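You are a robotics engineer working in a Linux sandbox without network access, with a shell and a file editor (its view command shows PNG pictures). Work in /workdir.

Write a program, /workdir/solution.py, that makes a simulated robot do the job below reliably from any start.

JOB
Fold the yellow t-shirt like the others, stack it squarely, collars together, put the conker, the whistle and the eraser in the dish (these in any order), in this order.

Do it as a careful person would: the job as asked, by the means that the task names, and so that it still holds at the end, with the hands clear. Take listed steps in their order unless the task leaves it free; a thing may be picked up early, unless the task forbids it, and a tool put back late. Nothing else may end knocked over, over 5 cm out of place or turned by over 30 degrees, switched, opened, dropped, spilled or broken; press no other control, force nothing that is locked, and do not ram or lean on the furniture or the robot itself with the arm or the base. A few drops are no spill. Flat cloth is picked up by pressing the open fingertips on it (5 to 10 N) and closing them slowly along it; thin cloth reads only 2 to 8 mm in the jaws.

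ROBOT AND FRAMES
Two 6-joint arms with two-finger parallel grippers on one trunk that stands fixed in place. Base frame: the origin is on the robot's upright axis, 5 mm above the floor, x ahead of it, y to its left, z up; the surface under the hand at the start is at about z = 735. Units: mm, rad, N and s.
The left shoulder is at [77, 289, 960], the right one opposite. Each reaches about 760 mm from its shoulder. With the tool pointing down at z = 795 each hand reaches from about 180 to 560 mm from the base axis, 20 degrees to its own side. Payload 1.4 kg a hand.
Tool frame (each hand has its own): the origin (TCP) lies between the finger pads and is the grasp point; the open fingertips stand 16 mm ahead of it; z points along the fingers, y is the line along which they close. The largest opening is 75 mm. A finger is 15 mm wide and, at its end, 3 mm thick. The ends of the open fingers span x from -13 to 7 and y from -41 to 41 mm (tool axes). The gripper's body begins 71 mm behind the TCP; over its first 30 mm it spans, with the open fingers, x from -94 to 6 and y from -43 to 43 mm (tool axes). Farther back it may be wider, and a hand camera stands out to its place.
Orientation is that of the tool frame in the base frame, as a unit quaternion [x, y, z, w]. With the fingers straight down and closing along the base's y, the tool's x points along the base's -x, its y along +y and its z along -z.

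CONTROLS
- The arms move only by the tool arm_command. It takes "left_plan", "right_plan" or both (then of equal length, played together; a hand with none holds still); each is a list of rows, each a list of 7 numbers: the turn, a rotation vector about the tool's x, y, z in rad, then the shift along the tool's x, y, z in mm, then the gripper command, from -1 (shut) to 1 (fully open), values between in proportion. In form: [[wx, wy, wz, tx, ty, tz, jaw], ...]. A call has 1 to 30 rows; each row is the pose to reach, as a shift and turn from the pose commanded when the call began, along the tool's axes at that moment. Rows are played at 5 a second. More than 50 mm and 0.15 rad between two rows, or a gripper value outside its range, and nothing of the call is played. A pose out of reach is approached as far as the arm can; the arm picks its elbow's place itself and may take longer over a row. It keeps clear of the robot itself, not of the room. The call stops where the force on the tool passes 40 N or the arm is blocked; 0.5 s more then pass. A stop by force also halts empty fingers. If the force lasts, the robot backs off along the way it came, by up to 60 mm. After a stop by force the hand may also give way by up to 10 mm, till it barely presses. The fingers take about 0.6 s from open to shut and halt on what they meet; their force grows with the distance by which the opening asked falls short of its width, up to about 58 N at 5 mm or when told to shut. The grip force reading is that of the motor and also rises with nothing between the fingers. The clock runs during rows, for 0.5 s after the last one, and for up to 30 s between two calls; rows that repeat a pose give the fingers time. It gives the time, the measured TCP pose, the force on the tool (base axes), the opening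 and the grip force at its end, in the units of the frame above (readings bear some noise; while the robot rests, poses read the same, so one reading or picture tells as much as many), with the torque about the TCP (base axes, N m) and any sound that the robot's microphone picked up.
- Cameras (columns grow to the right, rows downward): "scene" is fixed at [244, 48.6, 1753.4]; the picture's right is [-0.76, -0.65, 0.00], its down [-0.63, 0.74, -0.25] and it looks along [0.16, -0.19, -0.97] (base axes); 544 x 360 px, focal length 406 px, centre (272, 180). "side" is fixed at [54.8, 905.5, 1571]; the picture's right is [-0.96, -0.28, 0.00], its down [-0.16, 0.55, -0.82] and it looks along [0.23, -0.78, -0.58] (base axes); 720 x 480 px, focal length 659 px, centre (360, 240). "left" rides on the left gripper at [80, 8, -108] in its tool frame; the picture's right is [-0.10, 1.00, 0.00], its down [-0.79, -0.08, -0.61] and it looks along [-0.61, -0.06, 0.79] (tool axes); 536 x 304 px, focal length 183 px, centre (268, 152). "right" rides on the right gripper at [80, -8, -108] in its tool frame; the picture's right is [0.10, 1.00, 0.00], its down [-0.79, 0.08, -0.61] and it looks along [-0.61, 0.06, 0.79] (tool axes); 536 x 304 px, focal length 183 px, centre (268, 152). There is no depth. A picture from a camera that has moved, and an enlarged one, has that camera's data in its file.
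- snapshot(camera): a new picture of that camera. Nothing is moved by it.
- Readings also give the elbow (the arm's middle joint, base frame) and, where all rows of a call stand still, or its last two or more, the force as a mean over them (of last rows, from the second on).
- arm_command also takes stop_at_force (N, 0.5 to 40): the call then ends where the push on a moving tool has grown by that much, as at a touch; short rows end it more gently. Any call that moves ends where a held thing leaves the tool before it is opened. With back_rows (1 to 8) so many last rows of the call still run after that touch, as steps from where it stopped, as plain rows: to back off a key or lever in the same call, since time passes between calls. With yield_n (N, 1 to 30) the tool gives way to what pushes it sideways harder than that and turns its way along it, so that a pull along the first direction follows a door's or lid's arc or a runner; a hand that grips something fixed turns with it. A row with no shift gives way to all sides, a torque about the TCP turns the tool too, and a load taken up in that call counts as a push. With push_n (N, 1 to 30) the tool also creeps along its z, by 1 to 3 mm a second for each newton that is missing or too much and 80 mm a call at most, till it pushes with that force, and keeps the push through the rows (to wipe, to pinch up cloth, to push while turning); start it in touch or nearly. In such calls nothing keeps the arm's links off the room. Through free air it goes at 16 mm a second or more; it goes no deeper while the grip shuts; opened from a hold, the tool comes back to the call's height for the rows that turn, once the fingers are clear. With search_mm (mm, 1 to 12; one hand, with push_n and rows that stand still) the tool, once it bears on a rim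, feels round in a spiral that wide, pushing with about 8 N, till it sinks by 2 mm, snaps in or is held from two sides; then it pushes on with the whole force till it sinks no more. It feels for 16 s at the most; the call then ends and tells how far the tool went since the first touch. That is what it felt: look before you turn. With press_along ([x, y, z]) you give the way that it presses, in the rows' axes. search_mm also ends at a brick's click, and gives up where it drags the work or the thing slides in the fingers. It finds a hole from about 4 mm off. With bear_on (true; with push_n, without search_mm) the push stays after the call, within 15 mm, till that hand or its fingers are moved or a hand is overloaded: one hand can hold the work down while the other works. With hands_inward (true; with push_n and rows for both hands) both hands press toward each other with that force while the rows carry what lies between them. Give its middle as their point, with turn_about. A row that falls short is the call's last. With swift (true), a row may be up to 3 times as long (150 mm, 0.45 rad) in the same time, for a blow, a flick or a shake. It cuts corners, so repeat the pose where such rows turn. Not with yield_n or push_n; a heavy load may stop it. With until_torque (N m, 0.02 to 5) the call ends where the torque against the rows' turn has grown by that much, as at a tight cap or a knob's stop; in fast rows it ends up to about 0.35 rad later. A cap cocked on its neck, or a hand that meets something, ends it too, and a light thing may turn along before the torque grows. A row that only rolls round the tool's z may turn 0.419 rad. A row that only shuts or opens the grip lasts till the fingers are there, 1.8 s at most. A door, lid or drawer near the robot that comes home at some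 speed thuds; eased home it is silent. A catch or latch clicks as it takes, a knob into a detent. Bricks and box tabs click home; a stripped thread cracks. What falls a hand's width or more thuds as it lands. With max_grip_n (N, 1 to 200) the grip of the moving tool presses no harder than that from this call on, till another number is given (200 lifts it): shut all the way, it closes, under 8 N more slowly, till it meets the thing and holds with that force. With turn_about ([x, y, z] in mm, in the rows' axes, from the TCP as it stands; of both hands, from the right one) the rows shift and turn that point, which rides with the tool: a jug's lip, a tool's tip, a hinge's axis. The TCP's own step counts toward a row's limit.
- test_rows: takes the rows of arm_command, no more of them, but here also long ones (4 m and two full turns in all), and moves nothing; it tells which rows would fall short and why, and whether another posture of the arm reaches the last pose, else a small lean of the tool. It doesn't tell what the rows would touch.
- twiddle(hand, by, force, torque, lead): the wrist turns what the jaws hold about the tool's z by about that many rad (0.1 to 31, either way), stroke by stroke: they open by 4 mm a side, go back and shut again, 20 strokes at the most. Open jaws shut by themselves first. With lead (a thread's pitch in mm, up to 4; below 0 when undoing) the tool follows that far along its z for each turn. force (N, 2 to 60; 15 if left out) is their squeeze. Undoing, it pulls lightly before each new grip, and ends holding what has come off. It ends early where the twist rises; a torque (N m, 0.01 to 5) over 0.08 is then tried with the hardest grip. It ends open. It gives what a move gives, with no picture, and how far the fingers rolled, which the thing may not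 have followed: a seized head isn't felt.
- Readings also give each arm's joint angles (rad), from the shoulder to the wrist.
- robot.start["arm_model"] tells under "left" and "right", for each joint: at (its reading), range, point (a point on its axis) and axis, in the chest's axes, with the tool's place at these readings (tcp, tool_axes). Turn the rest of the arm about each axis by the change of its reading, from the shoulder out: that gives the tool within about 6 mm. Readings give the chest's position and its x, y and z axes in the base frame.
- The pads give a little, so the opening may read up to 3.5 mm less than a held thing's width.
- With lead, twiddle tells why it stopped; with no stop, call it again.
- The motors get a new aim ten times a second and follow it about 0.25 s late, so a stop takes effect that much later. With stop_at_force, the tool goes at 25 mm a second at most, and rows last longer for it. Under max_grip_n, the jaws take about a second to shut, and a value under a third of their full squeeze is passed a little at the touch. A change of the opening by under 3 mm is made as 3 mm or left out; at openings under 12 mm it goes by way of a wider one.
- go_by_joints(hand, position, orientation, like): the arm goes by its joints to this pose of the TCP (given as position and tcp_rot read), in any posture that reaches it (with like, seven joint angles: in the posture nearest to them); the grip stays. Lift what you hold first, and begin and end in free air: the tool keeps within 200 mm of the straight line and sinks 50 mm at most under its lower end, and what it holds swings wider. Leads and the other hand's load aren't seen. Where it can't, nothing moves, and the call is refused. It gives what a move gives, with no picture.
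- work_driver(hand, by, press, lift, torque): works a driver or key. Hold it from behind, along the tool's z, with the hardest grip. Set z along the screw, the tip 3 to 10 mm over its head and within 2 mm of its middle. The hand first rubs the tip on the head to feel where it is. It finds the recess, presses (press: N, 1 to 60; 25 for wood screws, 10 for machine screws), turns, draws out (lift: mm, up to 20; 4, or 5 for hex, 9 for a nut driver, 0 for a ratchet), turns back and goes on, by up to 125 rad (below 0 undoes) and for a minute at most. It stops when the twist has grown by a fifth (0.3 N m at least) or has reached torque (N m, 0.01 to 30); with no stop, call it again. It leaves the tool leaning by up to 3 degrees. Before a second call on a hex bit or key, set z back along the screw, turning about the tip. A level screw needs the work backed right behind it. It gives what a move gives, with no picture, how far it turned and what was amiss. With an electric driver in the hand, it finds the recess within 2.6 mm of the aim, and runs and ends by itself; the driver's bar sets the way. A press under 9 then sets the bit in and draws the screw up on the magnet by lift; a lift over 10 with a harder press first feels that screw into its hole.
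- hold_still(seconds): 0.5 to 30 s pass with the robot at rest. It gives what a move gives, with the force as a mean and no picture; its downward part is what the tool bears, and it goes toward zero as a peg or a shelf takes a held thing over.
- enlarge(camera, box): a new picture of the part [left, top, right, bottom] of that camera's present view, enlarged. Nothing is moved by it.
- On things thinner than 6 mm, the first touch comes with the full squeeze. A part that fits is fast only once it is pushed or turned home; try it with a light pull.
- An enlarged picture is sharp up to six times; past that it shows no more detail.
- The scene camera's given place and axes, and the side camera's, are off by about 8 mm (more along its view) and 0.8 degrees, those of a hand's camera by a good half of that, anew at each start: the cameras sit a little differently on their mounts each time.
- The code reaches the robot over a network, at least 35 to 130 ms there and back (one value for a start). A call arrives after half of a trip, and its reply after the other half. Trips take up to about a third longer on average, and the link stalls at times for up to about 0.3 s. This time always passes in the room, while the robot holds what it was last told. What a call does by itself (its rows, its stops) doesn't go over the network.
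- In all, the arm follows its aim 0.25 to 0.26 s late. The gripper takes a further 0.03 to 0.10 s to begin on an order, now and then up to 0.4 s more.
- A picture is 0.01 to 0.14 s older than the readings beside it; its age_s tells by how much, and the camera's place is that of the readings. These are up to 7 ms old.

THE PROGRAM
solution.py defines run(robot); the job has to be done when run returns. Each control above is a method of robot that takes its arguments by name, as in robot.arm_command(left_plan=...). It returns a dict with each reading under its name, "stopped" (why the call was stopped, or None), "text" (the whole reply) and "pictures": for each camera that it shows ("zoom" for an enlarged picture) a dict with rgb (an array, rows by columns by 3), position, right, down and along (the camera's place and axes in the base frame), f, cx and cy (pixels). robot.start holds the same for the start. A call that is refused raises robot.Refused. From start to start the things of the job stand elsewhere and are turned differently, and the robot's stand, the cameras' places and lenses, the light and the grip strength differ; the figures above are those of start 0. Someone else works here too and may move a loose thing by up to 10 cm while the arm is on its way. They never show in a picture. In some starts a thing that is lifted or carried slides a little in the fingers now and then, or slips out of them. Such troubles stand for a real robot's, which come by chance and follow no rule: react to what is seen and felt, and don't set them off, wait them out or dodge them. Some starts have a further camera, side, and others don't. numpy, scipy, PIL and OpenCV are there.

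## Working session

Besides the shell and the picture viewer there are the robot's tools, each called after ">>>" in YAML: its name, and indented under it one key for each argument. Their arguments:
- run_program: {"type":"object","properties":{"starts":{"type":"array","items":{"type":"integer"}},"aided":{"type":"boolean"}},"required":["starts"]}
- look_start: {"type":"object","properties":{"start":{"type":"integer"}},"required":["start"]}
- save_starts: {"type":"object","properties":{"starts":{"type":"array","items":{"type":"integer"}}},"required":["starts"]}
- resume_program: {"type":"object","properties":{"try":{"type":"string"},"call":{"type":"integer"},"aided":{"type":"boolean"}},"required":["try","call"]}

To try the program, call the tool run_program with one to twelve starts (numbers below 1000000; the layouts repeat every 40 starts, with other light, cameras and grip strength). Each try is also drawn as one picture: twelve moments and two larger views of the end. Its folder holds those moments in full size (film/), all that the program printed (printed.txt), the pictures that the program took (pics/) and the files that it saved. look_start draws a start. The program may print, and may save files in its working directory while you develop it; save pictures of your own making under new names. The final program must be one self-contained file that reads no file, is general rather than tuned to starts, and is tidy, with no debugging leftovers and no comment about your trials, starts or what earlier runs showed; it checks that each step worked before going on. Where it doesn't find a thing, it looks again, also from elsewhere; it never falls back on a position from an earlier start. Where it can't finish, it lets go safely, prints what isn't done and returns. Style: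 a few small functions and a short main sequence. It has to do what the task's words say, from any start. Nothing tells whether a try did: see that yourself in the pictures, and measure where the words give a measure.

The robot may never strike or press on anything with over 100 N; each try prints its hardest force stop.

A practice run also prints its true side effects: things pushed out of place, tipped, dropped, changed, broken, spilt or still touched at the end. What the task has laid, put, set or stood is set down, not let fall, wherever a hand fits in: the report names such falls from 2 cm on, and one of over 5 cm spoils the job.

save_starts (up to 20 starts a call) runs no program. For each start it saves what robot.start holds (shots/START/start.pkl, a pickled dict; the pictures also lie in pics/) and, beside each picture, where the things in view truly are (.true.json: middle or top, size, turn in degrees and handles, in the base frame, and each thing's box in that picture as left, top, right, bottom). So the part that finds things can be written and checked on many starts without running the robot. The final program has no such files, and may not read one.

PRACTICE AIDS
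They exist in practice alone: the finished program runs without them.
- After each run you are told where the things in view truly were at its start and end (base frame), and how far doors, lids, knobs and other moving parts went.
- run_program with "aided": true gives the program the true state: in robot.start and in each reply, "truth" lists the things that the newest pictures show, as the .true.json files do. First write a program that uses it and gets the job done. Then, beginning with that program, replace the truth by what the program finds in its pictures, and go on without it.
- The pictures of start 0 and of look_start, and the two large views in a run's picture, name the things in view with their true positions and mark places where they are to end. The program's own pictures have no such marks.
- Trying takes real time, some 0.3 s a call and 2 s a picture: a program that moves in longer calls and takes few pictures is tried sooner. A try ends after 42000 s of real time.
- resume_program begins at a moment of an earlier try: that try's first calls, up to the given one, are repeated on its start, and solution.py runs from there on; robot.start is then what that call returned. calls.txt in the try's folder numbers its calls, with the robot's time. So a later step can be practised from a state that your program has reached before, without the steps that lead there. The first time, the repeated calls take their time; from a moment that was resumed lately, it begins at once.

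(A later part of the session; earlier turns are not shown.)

```bash
cd /workdir && cat dev/p6.py; cat tools/views8.py; ls tools
```

```text
# ---------------------------------------------------------------- holding cloth

# A place in the shirt's pattern; the tool's heading against the shirt's, its tilt, its cant and its opening;
# how far the hand moves toward the hem as it closes; and the least that the jaws read with all layers in them.
Grip = namedtuple("Grip", "along left heading tilt cant jaw sweep least")
PINCH_FORCE = 7.5


def canted(axes, cloth, angle):
    """The tool turned so that the finger on the collar's side stands lower."""
    return turn(level(cloth.heading + 90) * np.radians(angle)) @ axes


def cloth_pose(scene, arm, cloth, grip):
    """The pose nearest to a grip that is in reach and clear of all else."""
    tip, obstacles, options = cloth.at(grip.along, grip.left, 2), scene.obstacles(), []
    for askew, tilt in product(range(-50, 51, 5), range(0, 45, 2)):
        pose = Pose(tip, canted(tool_axes(cloth.heading + grip.heading + askew, tilt), cloth, grip.cant), grip.jaw)
        if arm.reaches(tip, pose.axes, 0.08):
            awkward = abs(askew) / 3 + abs(tilt - grip.tilt) / 2 + max(tilt - 38, 0)
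            options.append((2 * min(clearance(pose, obstacles), 8) - awkward, pose))
    return best(options, f"the {arm.hand} hand cannot reach the shirt")


def hover(scene, cloth, lines, grips):
    """Bring the hands over their grips, and follow the cloth if they see it elsewhere: (cloth, poses)."""
    body = scene.body
    for _ in range(3):
        poses = {hand: cloth_pose(scene, arm, cloth, grips[hand]) for hand, arm in body.arms.items()}
        get_ready(body)
        body.swing(**{hand: arm.above(poses[hand], 130) for hand, arm in body.arms.items()})
        seen = relocate([scene.eyes.look(hand) for hand in HANDS], lines, cloth) or cloth
        if all(distance(seen.at(*grip[:2]), cloth.at(*grip[:2])) < 25 for grip in grips.values()):
            return cloth, poses
        cloth = seen
    raise Trouble("the shirt does not stay in one place")


def close_on(body, cloth, grips, poses, force):
    """Press the open fingertips on the cloth, close them slowly along it, and ease off.

    Where one finger stands on the table and one on the cloth, the cant grows as they close, so that both bear.
    """
    paths = {}
    for hand, pose in poses.items():
        sweep, paths[hand] = -grips[hand].sweep * level(cloth.heading), body.arms[hand].landing(pose)
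        for part in (*np.linspace(0, 1, 7), 1):
            axes = canted(pose.axes, cloth, 4 * grips[hand].cant * part**2)
            paths[hand].append(Pose(pose.tip + part * sweep, axes, (1 - part) * pose.jaw, force))
    try:
        body.glide(80, **paths)
    except Trouble:  # cloth that slides between the closing fingers may stop the move
        body.glide(80, **{hand: path[-1:] * 4 for hand, path in paths.items()})
    body.glide(**{hand: body.arms[hand].above(body.arms[hand].goal, 3) for hand in poses})


def pinch(scene, cloth, lines, grips):
    """Take hold of the cloth with both hands; a hand that got too little of it tries again."""
    body = scene.body
    cloth, poses = hover(scene, cloth, lines, grips)
    for count in range(3):
        body.glide(200, **{hand: body.arms[hand].above(pose, 14 if count else 40) for hand, pose in poses.items()})
        close_on(body, cloth, grips, poses, PINCH_FORCE + count)
        poses = {hand: pose for hand, pose in poses.items()
                 if body.arms[hand].gap < (grips[hand].least if count < 2 else EMPTY)}
        if not poses:
            return cloth
        body.glide(**{hand: [pose._replace(jaw=jaw, press=PINCH_FORCE / 2) for jaw in np.linspace(0, pose.jaw, 4)]
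                      for hand, pose in poses.items()})
        poses = {hand: pose._replace(jaw=min(pose.jaw + 10, OPEN)) for hand, pose in poses.items()}
    raise Trouble("the fingers got no hold of the shirt")


def carry_cloth(body, speed, *pairs):
    body.follow(speed, *pairs)
    if min(body.left.gap, body.right.gap) < EMPTY:
        raise Trouble("the shirt slipped out of the fingers")


def release(body):
    """Open both hands a little and draw them back along the fingers, then up."""
    paths = {}
    for hand, arm in body.arms.items():
        pose = arm.goal._replace(jaw=25)
        back = arm.leaned(pose.tip - 35 * pose.axes[:, 2], pose.axes)
        paths[hand] = [pose, pose, back, arm.leaned(back.tip + 90 * UP - 20 * level(arm.bearing(back.tip)), back.axes)]
    body.glide(100, **paths)
    get_ready(body, ["right"])
    park(body)


# ---------------------------------------------------------------- the fold across

CROSS_FOLD = 230  # from the hem
HANG = 208  # how far the doubled shirt hangs below the hands
SIDE_GRIPS = {hand: Grip(CROSS_FOLD, 142 * side, 85, 15, 0, 50, 0, EMPTY) for hand, side in SIDE.items()}
EDGE_GRIPS = {"left": Grip(CROSS_FOLD + 14, 92, 0, 32, 0, 55, 0, 3), "right": Grip(422, 77, 90, 30, 2.5, 70, 29, 3)}
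DOUBLED = mirrored([(CROSS_FOLD, 167), *SHIRT[1:5], (398, 166), (438, 166), *SHIRT[7:12]])
DOUBLED_LINES = {("yellow", "table"): dotted(DOUBLED, 6), ("print", "yellow"): dotted(APPLE, 10)}


def covered(doubled, points):
    along, left, _ = doubled.local(points).T
    return (along > CROSS_FOLD - 50) & (along < 495) & (abs(left) < 290)


def plan_doubled(scene, floor, places):
    """Where to lay the shirt doubled, with its collar to the right: on free table, in easy reach of both hands."""
    left, right, options = scene.body.left, scene.body.right, []
    footprint = np.array(list(product(range(CROSS_FOLD, 490, 15), range(-100, 261, 20), [0])))
    shoulder = EDGE_GRIPS["right"]
    for x, y, heading in product(range(440, 621, 10), range(-60, 241, 10), range(-100, -49, 10)):
        doubled = Frame(Frame(np.array([x, y, scene.height]), heading).at(-shoulder.along, -shoulder.left), heading)
        first, last = (doubled.at(along, SIDE_GRIPS["right"].left) for along in (CROSS_FOLD + HANG, CROSS_FOLD))
        strains = [2 * (right.stretch(doubled.at(*shoulder[:2])) - 595), right.stretch(last) - 620, 2 * (285 - last[0]),
                   2 * (285 - first[0]), left.stretch(doubled.at(*EDGE_GRIPS["left"][:2])) - 490]
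        in_the_way = sum(covered(doubled, thing.core) for thing in scene.things)
        no_room = max(15 * in_the_way - np.sum(~covered(doubled, places + [0, 15, 0])), 0)
        cost = np.sum(np.maximum(strains, 0) ** 2) / 40 + 4 * np.sum(floor.room_at(doubled.world(footprint)) == 0)
        options.append((y / 100 - abs(heading + 80) / 10 - cost - 25 * in_the_way - 6 * no_room, doubled))
    return best(options, "there is no room for folding")


def make_room(scene):
    """Choose the place for the doubled shirt, and set aside the small things that lie there."""
    floor, shirt = Floor(scene), scene.shirt
    grid = np.array(list(product(range(270, 500, 20), range(-400, 200, 20), [scene.height])))
    places = grid[(floor.room_at(grid) > 28) & (shirt.local(grid)[:, 1] < -290) & (scene.pile.local(grid)[:, 1] > 0)]
    doubled = plan_doubled(scene, floor, places)
    places = places[~covered(doubled, places + [0, 15, 0])]
    merits = (np.minimum(floor.room_at(places), 45) / 3 + np.minimum(distance(places, scene.pile.origin), 220) / 8
              - distance(places, scene.dish.origin) / 100)
    for count in range(6):
        in_the_way = [thing for thing in scene.loose() if covered(doubled, thing.core)]
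        if not in_the_way or not len(places):
            break
        handicaps = {hand: 20 * np.mean(arm.stretch(places) > EASY_STRETCH) for hand, arm in scene.body.arms.items()}
        with attempt(scene):
            set_on_table(scene, *take(scene, in_the_way[count % len(in_the_way)], handicaps), zip(places, merits))
        scene.survey()
    return doubled


def bring_near(scene):
    """Slide the shirt with the left fingertips till the right hand reaches its side."""
    body, left, shirt = scene.body, scene.body.left, scene.shirt
    for _ in range(3):
        too_far = body.right.stretch(shirt.at(*SIDE_GRIPS["right"][:2])) - 632
        if too_far < 0:
            break
        start, shift = shirt.at(170, -110, 2), (1.25 * too_far + 30) * level(-125)
        first, last = (left.leaned(tip, tool_axes(left.bearing(start)), OPEN) for tip in (start, start + shift))
        get_ready(body, ["left"])
        body.glide(200, left=left.above(first, 40))
        body.glide(80, left=[*left.landing(first), first._replace(press=5), last._replace(press=5), last,
                             left.above(last, 60)])
        park(body)
        expected = Frame(shirt.origin + 0.8 * shift, shirt.heading)
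        shirt = relocate([scene.eyes.look("scene")], SHIRT_LINES, expected) or expected
    scene.shirt = shirt


def fold_across(scene, doubled):
    """Lift the shirt by its middle, so that it hangs double, and lay it down with the hem half underneath."""
    body = scene.body
    shirt, scene.shirt = pinch(scene, scene.shirt, SHIRT_LINES, SIDE_GRIPS), None
    askew = {hand: heading_of(-arm.goal.axes[:, 0]) - shirt.heading for hand, arm in body.arms.items()}

    def pair(frame, along, height, lean):
        headings = {"left": max(frame.heading + askew["left"], -40), "right": max(frame.heading + askew["right"], 70)}
        return {hand: arm.leaned(frame.at(along, SIDE_GRIPS[hand].left, height), tool_axes(headings[hand]), by=lean)
                for hand, arm in body.arms.items()}

    collar = CROSS_FOLD + HANG + 16
    start, end = Frame(shirt.at(CROSS_FOLD, 0), shirt.heading), Frame(doubled.at(collar, 0), doubled.heading)
    last = pair(doubled, CROSS_FOLD + 14, 10, 38)
    last["right"] = body.right.above(last["right"], lowest(last["right"].axes))
    carry_cloth(body, 160, pair(start, 0, 110, 50), *(pair(frame, 0, HANG + 45, 65) for frame in start.toward(end, 5)))
    carry_cloth(body, 110, pair(end, 0, HANG, 65), pair(end, 80 - HANG, 80, 55), last)
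    release(body)
    seen = (relocate([scene.eyes.close_up(doubled.at(335, 0), 290)], DOUBLED_LINES, doubled)
            or relocate(list(look_round(scene.eyes, ["left"])), DOUBLED_LINES, doubled))
    if not seen:
        raise Trouble("the fold across did not come out flat")
    return seen


# ---------------------------------------------------------------- the sides, folded under on the pile

FOLDED_HEIGHT = 44.0
# The left hand's way over the pile: toward the collar, to the left, and above the pile's top.
WAY = np.array([(-86.0, 154, 340), (-86, -88, 170), (-90, 15, 88), (-94, 73, 28)])
SHOULDER_IN = 23  # the right hand's way lies this much to the right of it


def edge_pair(body, frame, span, height, roll):
    """The hands on the left edge's fold line; the left one rolls about that line, so its pleat isn't twisted."""
    left, tip, tilt = body.left, frame.at(0, 0, height), EDGE_GRIPS["left"].tilt
    rolled = [turn(level(frame.heading) * np.radians(-angle)) @ tool_axes(frame.heading, tilt)
              for angle in np.arange(roll, 92, 2)]
    stretched = turn(UP * np.radians(left.bearing(tip) - frame.heading + 90 - tilt)) @ rolled[-1]
    axes = next((axes for axes in rolled if left.reaches(tip, axes, 0.08)), stretched if roll > 50 else rolled[0])
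    aloft = np.clip((height - 120) / 110, 0, 1)
    shoulder = frame.at(span, -SHOULDER_IN, height - 10 * aloft)
    return {"left": left.leaned(tip, axes),
            "right": body.right.leaned(shoulder, tool_axes(frame.heading + 80, 14 + 12 * aloft))}


def way_over(body, pile, span):
    """The left hand's way over the pile, with its outermost points drawn in till both hands reach them."""
    way = WAY + PILE.height * UP
    while body.right.stretch(pile.world(way[0] + [span, 0, 0])) > FULL_STRETCH - 5 and way[0, 1] > way[3, 1]:
        way[0, 1] -= 2
    while body.left.stretch(pile.world(way[1])) > FULL_STRETCH and way[1, 1] < way[2, 1]:
        way[1] += [0, 2, 0.7]
    return way


def fold_onto_pile(scene, doubled):
    """Hang the doubled shirt from its left edge, trail its right side onto the pile, and come back over it."""
    body, left, right, pile = scene.body, scene.body.left, scene.body.right, scene.pile
    pinch(scene, doubled, DOUBLED_LINES, EDGE_GRIPS)
    span = distance(left.goal.tip, right.goal.tip) + 10
    way = way_over(body, pile, span)
    start = Frame(np.r_[left.goal.tip[:2], scene.height], doubled.heading)
    over = [Frame(pile.at(along, across), pile.heading) for along, across, _ in way]
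    flight = [edge_pair(body, frame, span, way[0, 2] + 10, 15 * k) for k, frame in enumerate(start.toward(over[0], 5))]
    laying = [edge_pair(body, frame, span, height, 60) for frame, height in zip(over, way[:, 2])]
    carry_cloth(body, 150, *(edge_pair(body, start, span, height, 0) for height in (110, 230)), *flight)
    carry_cloth(body, 60, *laying[:1] * 3)
    carry_cloth(body, 100, laying[1])
    carry_cloth(body, 100, *laying[2:])
    parted = right.goal._replace(jaw=14)
    body.glide(60, right=[parted, parted, right.leaned(parted.tip + 34 * level(pile.heading), parted.axes)])
    release(body)
    scene.pile_height += FOLDED_HEIGHT


def pat_flat(scene):
    """Press the folded shirt's bulging side down with the right fingertips."""
    body, arm, pile, path = scene.body, scene.body.right, scene.pile, []
    for along in (-75, -25, 30):
        pose = arm.leaned(pile.at(along, -28, PILE.height + FOLDED_HEIGHT / 2), tool_axes(pile.heading, 30), 60)
        path += [arm.above(pose, 45), pose, pose._replace(press=3), pose, arm.above(pose, 45)]
    get_ready(body, ["right"])
    body.swing(right=arm.above(path[0], 60))
    body.glide(100, right=[*path, arm.above(path[-1], 60)])
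    park(body)


def lies_square(scene):
    """Whether the folded shirt's edges are seen within 25 mm of the pile's."""
    picture = scene.eyes.close_up(scene.pile.at(0, 0, scene.pile_height), 230)
    blobs = [blob for blob in picture.blobs("yellow", scene.height + PILE.height + FOLDED_HEIGHT / 2)
             if distance(blob.core, scene.pile.origin) < 150]
    if not blobs:
        return False
    points = scene.pile.local(blobs[0].points)[:, :2]
    edges = np.array([points.max(axis=0), -points.min(axis=0)])
    return np.abs(edges - [PILE.length / 2 + 4, PILE.width / 2 + 4]).max() < 25


def run(robot):
    scene = Scene(robot)
    steps = ["folding and stacking the t-shirt", "putting the conker, the whistle and the eraser in the dish"]
    try:
        scene.shirt = calibrate(scene.body, scene.eyes)
        scene.height = scene.shirt.origin[2]
        scene.survey(THING_COUNT)
        place = make_room(scene)
        bring_near(scene)
        doubled = fold_across(scene, place)
        scene.survey()
        fold_onto_pile(scene, doubled)
        pat_flat(scene)
        if not lies_square(scene):
            print("Not done: the t-shirt is on the pile, but its edges are not seen to lie square with it.")
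        del steps[0]
        fill_dish(scene, free=Frame(doubled.at(420, -40), doubled.heading))
    except (Trouble, robot.Refused) as trouble:
        print(f"Not done: {', and '.join(steps)}; {trouble}.")
        with suppress(Trouble, robot.Refused):
            let_go(scene)
            for hand in HANDS[::-1]:
                park(scene.body, [hand])
import sys; sys.path.insert(0,'/workdir/tools')
from views6 import *
S=pickle.load(open('/tmp/sh.pkl','rb'))
for f,(sh,p0) in S.items():
    n=int(f[-7:-4])
    if n not in(747,754,738,733,741,742): continue
    V,_,_=get(f); fitd=Frame(*sh); sh=true_frame(n,fitd.origin[2]-1); print(n%40,'cam',p0['right']['cam'][:3],np.degrees(p0['right']['cam'][3:]))
    for v in V[7:13]+V[14:]:
        r=resid(v,dict(off=np.zeros(6),cam=p0['right']['cam']),sh,None); tip,ax,J=forward('right',v[0].joints)
        print('  q',np.degrees(v[0].joints).round(),'tip',tip.round(),'err',r,'tool',ax.T@r[:3],ax.T@r[3:],'dq',np.degrees(np.linalg.solve(J,np.r_[r[:3],np.radians(r[3:])])))
aside.py
aside2.py
cal1.py
cal2.py
caps.py
col.py
coll.pkl
coll.py
coll2.py
colstat.py
corn.py
dfit.py
dishfit.py
dishview.py
dry.sh
ed.py
fake.py
fin.py
fin2.py
half.py
hem.py
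hov1.py
hov2.py
hs.py
lay.py
mont.py
near.py
neck.py
neck2.py
ortho.py
phant.py
places.py
prot.py
recal.py
resid.py
rim.py
skew.py
st.sh
stage.py
state.py
stiff.py
sum.sh
t1.py
t2.py
t3.py
t4.py
t5.py
tcal.py
thr.py
thr2.py
thr3.py
tiperr.py
tmpl.py
top.py
top2.py
trk.py
truth.py
v.sh
views.py
views2.py
views3.py
views4.py
views5.py
views6.py
views7.py
views8.py
vs.sh
w.sh
ws.sh
```

```bash
cd /workdir && for f in tools/views.py tools/views2.py tools/views3.py tools/views4.py tools/views5.py tools/views6.py tools/views7.py; do echo "#### $f"; cat $f; done; cat mk.sh; ls -la runs/071_*; ls -t dev | head -5
```

```text
#### tools/views.py
"""cache registered gauge + first hover views"""
import sys,os,pickle; sys.path.insert(0,'/workdir/tools')
from recal import *
for r in sys.argv[1:]:
  try:
    fs=[f for f in sorted(glob.glob(r+'/pics/*.png')) if '000_' not in f]; s=Scene(R); W=ld(fs[0]); shirt=spot_shirt([W]); views=[(W,*register(W,shirt))]
    for k,f in enumerate(fs[1:13]):
        P=ld(f); views.append((P,*register(P,shirt)))
        if k%3==2: shirt=adjust(s.eyes,shirt,views)
    N=lambda f:int(f.split('/')[-1][:3])
    i=next(k for k in range(13,len(fs)) if 'left' in fs[k] and 'right' in fs[k+1] and N(fs[k+1])-N(fs[k])==1)
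    j=max(k for k in range(i) if 'scene' in fs[k]); a=relocate([s.eyes.corrected(W)],SHIRT_LINES,shirt); b=relocate([s.eyes.corrected(ld(fs[j]))],SHIRT_LINES,shirt)
    for f in fs[i:i+2]:
        P=ld(f); pos,ax,cov=register(s.eyes.corrected(P),b); views.append((P,a.local(b.world(pos)),turn(UP*np.radians(b.heading-a.heading))@ax,cov))
    fe={h:see_finger_ends([v[0] for v in views[:13] if v[0].camera==h]) for h in HANDS}
    pickle.dump(([(tuple(v[0]._replace(rgb=None,colour=None)),*v[1:]) for v in views],tuple(shirt),fe,distance(a.origin,b.origin)),open('/tmp/x/'+r.split('/')[-1]+'.pkl','wb'))
  except Exception as e: print(r,repr(e)[:60])
#### tools/views2.py
import sys,os,pickle; sys.path.insert(0,'/workdir/tools')
from recal import *
import dishview as D
np.set_printoptions(precision=1,suppress=True,linewidth=200)
def res(s,shirt,v):
    P,pos,ax,cov=v; C=s.eyes.corrected(P); A=turn(UP*np.radians(shirt.heading))@ax; p=shirt.world(pos); tip=forward(P.camera,P.joints+s.body.arms[P.camera].offsets)[0]
    return np.r_[p+A@C.axes.T@(tip-C.position)-tip,np.degrees(turn_of(A@C.axes.T))]
def get(f):
    V,sh,fe,slid=pickle.load(open(f,'rb')); D.see_finger_ends=lambda p:fe[p[0].camera]; return [(Picture(*v[0]),*v[1:]) for v in V],Frame(*sh),slid
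if __name__=='__main__':
  A=[];B=[]
  for f in sorted(glob.glob('/tmp/x/*.pkl')):
    V,sh,slid=get(f); s=Scene(R); sh=adjust(s.eyes,adjust(s.eyes,sh,V[:13]),V[:13]); a=np.array([res(s,sh,v) for v in V[1:]]); o=s.body.right.offsets
    sh2=adjust(s.eyes,sh,V[:13]+V[14:]); b=np.array([res(s,sh2,v) for v in V[1:]]); A.append(a); B.append(b)
    q=inverse('right',np.array([510,80,sh.origin[2]]),tool_axes(0,30))-o; d=forward('right',q+s.body.right.offsets)[0]-forward('right',q+o)[0]-(sh2.at(200,-150)-sh.at(200,-150))
    print(int(f[-7:-4])%40,round(slid),'L',a[12,:3].round(),'R',a[13,:3].round(),'after',b[13,:3].round(),'change at pinch 2',d.round())
  for X in(A,B): print(np.c_[np.median(X,axis=0),1.48*np.median(abs(X-np.median(X,axis=0)),axis=0)[:,:3]])
#### tools/views3.py
import sys; sys.path.insert(0,'/workdir/tools')
from views2 import *
import views2
rows=[]
for f in sorted(glob.glob('/tmp/x/*.pkl')):
    V,sh,slid=get(f); s=Scene(R); sh=adjust(s.eyes,adjust(s.eyes,sh,V[:13]),V[:13])
    for k,v in enumerate(V[1:]):
        P=v[0]; r=res(s,sh,v); q=P.joints+s.body.arms[P.camera].offsets; tip,ax,J=forward(P.camera,q)
        dq=np.degrees(np.linalg.solve(J,np.r_[r[:3],np.radians(r[3:])]))
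        rows.append((int(f[-7:-4]),k,np.degrees(q),dq,r,np.degrees(s.body.arms[P.camera].offsets),np.sqrt(np.diag(v[3]))))
pickle.dump(rows,open('/tmp/rows.pkl','wb'))
for n,k,q,dq,r,o,c in rows:
    if k==13: print(n%40,'q',q.round(),'dq',dq,'r',r,'sd',c[:3])
for n,k,q,dq,r,o,c in rows:
    if k==12: print(n%40,'L q',q.round(),'dq',dq,'r',r,'sd',c[:3])
#### tools/views4.py
import pickle,numpy as np
np.set_printoptions(precision=1,suppress=True,linewidth=200)
rows=pickle.load(open('/tmp/rows.pkl','rb'))
for N in (747,754,759,738,729,733,742,736):
  print(N)
  for n,k,q,dq,r,o,c in rows:
    if n==N and (k==13 or 6<=k<12): print('  ',k,'q',q.round(),'dq',dq,'r',r,'sd',c[:3], o if k==13 else '')
#### tools/views5.py
import sys; sys.path.insert(0,'/workdir/tools')
from views2 import *
def Q0(h): return inverse(h,MOUNT[h]+[320,0,-100],tool_axes(0))
def grav(h,q):
    tip,ax,J=forward(h,q)
    return J[2]/300  # lever of a load at the tip
def true_pose(h,q,p,M):
    dq=p['off'].copy()
    if 'gain' in p: dq=dq+p['gain']*(q-Q0C[h])
    if 'grav' in p: dq=dq+p['grav']*(grav(h,q)-G0[h])
    tip,ax,_=forward(h,q+dq)
    if 'rot' in p: ax2=forward(h,q+dq+p['rot'])[1]; tip=tip+(ax2-ax)@TIP; ax=ax2
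    if 'tool' in p: tip=tip+ax@p['tool'][:3]; ax=ax@turn(p['tool'][3:])
    if 'world' in p: tip=tip+p['world'][:3]; ax=turn(p['world'][3:])@ax
    if 'base' in p: T=turn(p['base'][3:]); tip=MOUNT[h]+T@(tip-MOUNT[h])+p['base'][:3]; ax=T@ax
    return tip,ax
Q0C={h:Q0(h) for h in HANDS}; G0={h:grav(h,Q0C[h]) for h in HANDS}; US={h:forward(h,Q0C[h])[2] for h in HANDS}
def cam(P,p,M):
    rt,ra,_=forward(P.camera,P.joints); tip,ax=true_pose(P.camera,P.joints,p,M); T=ax@ra.T
    return P._replace(position=tip+T@(P.position-rt),axes=T@P.axes).moved(p['cam']),tip
def fit(V,sh,h,M,p0):
    names=list(M); play=np.diag(np.repeat([1.5,0.004],3)**2); W=[np.linalg.inv(np.linalg.cholesky(v[3]+play)) for v in V]; fe=D.see_finger_ends([V[0][0]])
    un=lambda x:dict(zip(names,x.reshape(-1,6)))
    def mis(x):
        p=un(x); parts=[(US[h]@p[n] if n=='off' else p[n])/M[n] for n in names]
        P=V[5][0]; parts.append((P.moved(p['cam']).project(finger_ends(P))-fe).ravel())
        for (P,pos,ax,_),w in zip(V,W):
            C,_=cam(P,p,M); parts.append(w@np.r_[(sh.world(pos)-C.position)@C.axes,turn_of(C.axes.T@turn(UP*np.radians(sh.heading))@ax)])
        return np.concatenate(parts)
    x=np.concatenate([p0.get(n,np.zeros(6)) for n in names])
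    for _ in range(2):
        m,J=linearised(mis,x); w=J/(1+(m/3)**2); x=x-np.linalg.solve(w@J.T,w@m)
    m=mis(x); return un(x),np.sum(9*np.log(1+(m/3)**2))
def resid(v,p,sh,M):
    P,pos,ax,_=v; C,tip=cam(P,p,M); A=turn(UP*np.radians(sh.heading))@ax
    return np.r_[sh.world(pos)+A@C.axes.T@(tip-C.position)-tip,np.degrees(turn_of(A@C.axes.T))]
r3=lambda a,b:np.repeat([a,b],3)
B=dict(off=r3(5,.05),cam=r3(4,.007))
MODELS=dict(now=B,tool={**B,'tool':r3(5,.05)},world={**B,'world':r3(5,.05)},base={**B,'base':r3(10,.03)},gain={**B,'gain':np.full(6,.04)},grav={**B,'grav':np.full(6,.04)})
if __name__=='__main__':
  if not os.path.exists('/tmp/sh.pkl'):
    S={}
    for f in sorted(glob.glob('/tmp/x/*.pkl')):
        V,sh,slid=get(f); s=Scene(R); sh=adjust(s.eyes,adjust(s.eyes,sh,V[:13]),V[:13]); S[f]=(tuple(sh),{h:dict(off=s.body.arms[h].offsets,cam=s.eyes.errors[h]) for h in HANDS})
    pickle.dump(S,open('/tmp/sh.pkl','wb'))
  S=pickle.load(open('/tmp/sh.pkl','rb')); out={m:[] for m in MODELS}
  for f,(sh,p0) in S.items():
    V,_,_=get(f); sh=Frame(*sh); line=''
    for m,M in MODELS.items():
        p,c=fit(V[7:13],sh,'right',M,p0['right']); r=resid(V[14],p,sh,M); out[m].append([c,*r]); line+=f' {m} {c:3.0f} {r[:3].round()}'
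    print(int(f[-7:-4])%40,re.sub(r'\. *',' ',line),flush=True)
  for m in out: a=np.array(out[m]); print(m,a[:,0].mean().round(1),np.sqrt((a[:,1:]**2).mean(0)))
#### tools/views6.py
import sys; sys.path.insert(0,'/workdir/tools')
from views5 import *
from truth import truth
def true_frame(n,z):
    t=truth(n%40)['yellow t-shirt']; c=np.array(t['own_corners']); o=(c[0]+c[1])/2; o[2]=z
    return Frame(o,heading_of(np.array(t['neck'])-o))
tiny=r3(.1,.001); C=r3(4,.007)
MODELS=dict(now=B,wide=dict(off=r3(20,.1),cam=C),tool={**B,'tool':r3(10,.05)},world={**B,'world':r3(10,.05)},base={**B,'base':r3(20,.05)},onlyworld=dict(off=tiny,cam=C,world=r3(10,.05)),onlytool=dict(off=tiny,cam=C,tool=r3(10,.05)),onlybase=dict(off=tiny,cam=C,base=r3(30,.05)))
if __name__=='__main__':
  S=pickle.load(open('/tmp/sh.pkl','rb')); out={m:[] for m in MODELS}
  for f,(sh,p0) in S.items():
    n=int(f[-7:-4])
    if n==759: continue
    V,_,_=get(f); fitd=Frame(*sh); sh=true_frame(n,fitd.origin[2]-1); line=f'{(fitd.origin-sh.origin)[:2].round()} {fitd.heading-sh.heading:.1f}'
    for m,M in MODELS.items():
        p,c=fit(V[7:13],sh,'right',M,p0['right']); pl,cl=fit(V[1:7],sh,'left',M,p0['left']); r=resid(V[14],p,sh,M); out[m].append([cl,c,*r]); line+=f' {m} {cl:.0f}/{c:.0f}'
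        if m in('world',): line+=f" {r[:3].round()} R{p[m][:3].round()}{np.degrees(p[m][3:]).round(1)} L{pl[m][:3].round()}{np.degrees(pl[m][3:]).round(1)}"
    print(n%40,re.sub(' +',' ',re.sub(r'\.([ \]])',r'\1',line)),flush=True)
  for m in out: a=np.array(out[m]); print(m,a[:,:2].mean(0).round(1),np.sqrt((a[:,2:]**2).mean(0)))
#### tools/views7.py
import sys; sys.path.insert(0,'/workdir/tools')
from views6 import *
W=r3(40,.08)
MODELS=dict(now=B,shift=dict(off=W,cam=C,world=r3(40,.0005)),shiftgrav=dict(off=W,cam=C,world=r3(40,.0005),grav=np.full(6,.02)),world=dict(off=W,cam=C,world=r3(40,.03)),base=dict(off=W,cam=C,base=r3(40,.03)),shiftgain=dict(off=W,cam=C,world=r3(40,.0005),gain=np.full(6,.02)),all=dict(off=W,cam=C,world=r3(40,.03),gain=np.full(6,.02),tool=r3(10,.05)))
S=pickle.load(open('/tmp/sh.pkl','rb')); out={m:[] for m in MODELS}
for f,(sh,p0) in S.items():
    n=int(f[-7:-4])
    if n not in(747,754,738,732,734,729,740,742,736,745,753,737,727): continue
    V,_,_=get(f); fitd=Frame(*sh); sh=true_frame(n,fitd.origin[2]-1); line=''
    for m,M in MODELS.items():
        p,c=fit(V[7:13],sh,'right',M,p0['right']); r=resid(V[14],p,sh,M); p,c2=fit(V[7:13]+V[14:],sh,'right',M,p); r2=resid(V[14],p,sh,M); out[m].append([c,c2,*r[:3],*r2[:3]]); line+=f' {m} {c:.0f}/{c2:.0f} {r[:2].round()}{r2[:2].round()}'
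    print(n%40,re.sub(' +',' ',re.sub(r'\.([ \]])',r'\1',line)),flush=True)
    if n in(747,754): print({k:(v.round(1) if k=='x' else np.r_[v[:3],np.degrees(v[3:])] if k in('cam','world','tool') else np.degrees(v)) for k,v in p.items()})
for m in out: a=np.array(out[m]); print(m,a[:,:2].mean(0).round(1),np.sqrt((a[:,2:]**2).mean(0)))
#!/bin/bash
cd /workdir; cat dev/p1.py dev/p2.py dev/p[3-9].py dev/keys.py dev/x0.py "$@" > solution.py
runs/071_start37:
total 1552
drwxr-xr-x   4 agent agent    4096 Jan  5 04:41 .
drwxr-xr-x 403 agent agent   12288 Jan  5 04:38 ..
-rw-r--r--   1 agent agent    3451 Jan  1  1970 calls.txt
drwxr-xr-x   2 agent agent    4096 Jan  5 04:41 film
-rw-r--r--   1 agent agent 1428933 Jan  1  1970 film.png
drwxr-xr-x   2 agent agent    4096 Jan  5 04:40 pics
-rw-r--r--   1 agent agent     364 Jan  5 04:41 printed.txt
-rw-r--r--   1 agent agent   64406 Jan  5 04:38 solution.py
-rw-r--r--   1 agent agent   58200 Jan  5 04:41 views.pkl

runs/071_start741:
total 1504
drwxr-xr-x   4 agent agent    4096 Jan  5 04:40 .
drwxr-xr-x 403 agent agent   12288 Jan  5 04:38 ..
-rw-r--r--   1 agent agent    3443 Jan  1  1970 calls.txt
drwxr-xr-x   2 agent agent    4096 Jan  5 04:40 film
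-rw-r--r--   1 agent agent 1379728 Jan  1  1970 film.png
drwxr-xr-x   2 agent agent    4096 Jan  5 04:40 pics
-rw-r--r--   1 agent agent     364 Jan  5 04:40 printed.txt
-rw-r--r--   1 agent agent   64406 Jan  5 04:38 solution.py
-rw-r--r--   1 agent agent   58200 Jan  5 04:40 views.pkl

runs/071_start747:
total 1684
drwxr-xr-x   4 agent agent    4096 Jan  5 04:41 .
drwxr-xr-x 403 agent agent   12288 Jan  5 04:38 ..
-rw-r--r--   1 agent agent    3443 Jan  1  1970 calls.txt
drwxr-xr-x   2 agent agent    4096 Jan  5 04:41 film
-rw-r--r--   1 agent agent 1563896 Jan  1  1970 film.png
drwxr-xr-x   2 agent agent    4096 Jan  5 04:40 pics
-rw-r--r--   1 agent agent     364 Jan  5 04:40 printed.txt
-rw-r--r--   1 agent agent   64406 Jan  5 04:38 solution.py
-rw-r--r--   1 agent agent   58341 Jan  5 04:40 views.pkl

runs/071_start754:
total 1604
drwxr-xr-x   4 agent agent    4096 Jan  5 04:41 .
drwxr-xr-x 403 agent agent   12288 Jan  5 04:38 ..
-rw-r--r--   1 agent agent    3445 Jan  1  1970 calls.txt
drwxr-xr-x   2 agent agent    4096 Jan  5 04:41 film
-rw-r--r--   1 agent agent 1480551 Jan  1  1970 film.png
drwxr-xr-x   2 agent agent    4096 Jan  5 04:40 pics
-rw-r--r--   1 agent agent     364 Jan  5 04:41 printed.txt
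-rw-r--r--   1 agent agent   64406 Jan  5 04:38 solution.py
-rw-r--r--   1 agent agent   58341 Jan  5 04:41 views.pkl
e19.py
states.py
p6.py
r4.py
e18.py
```

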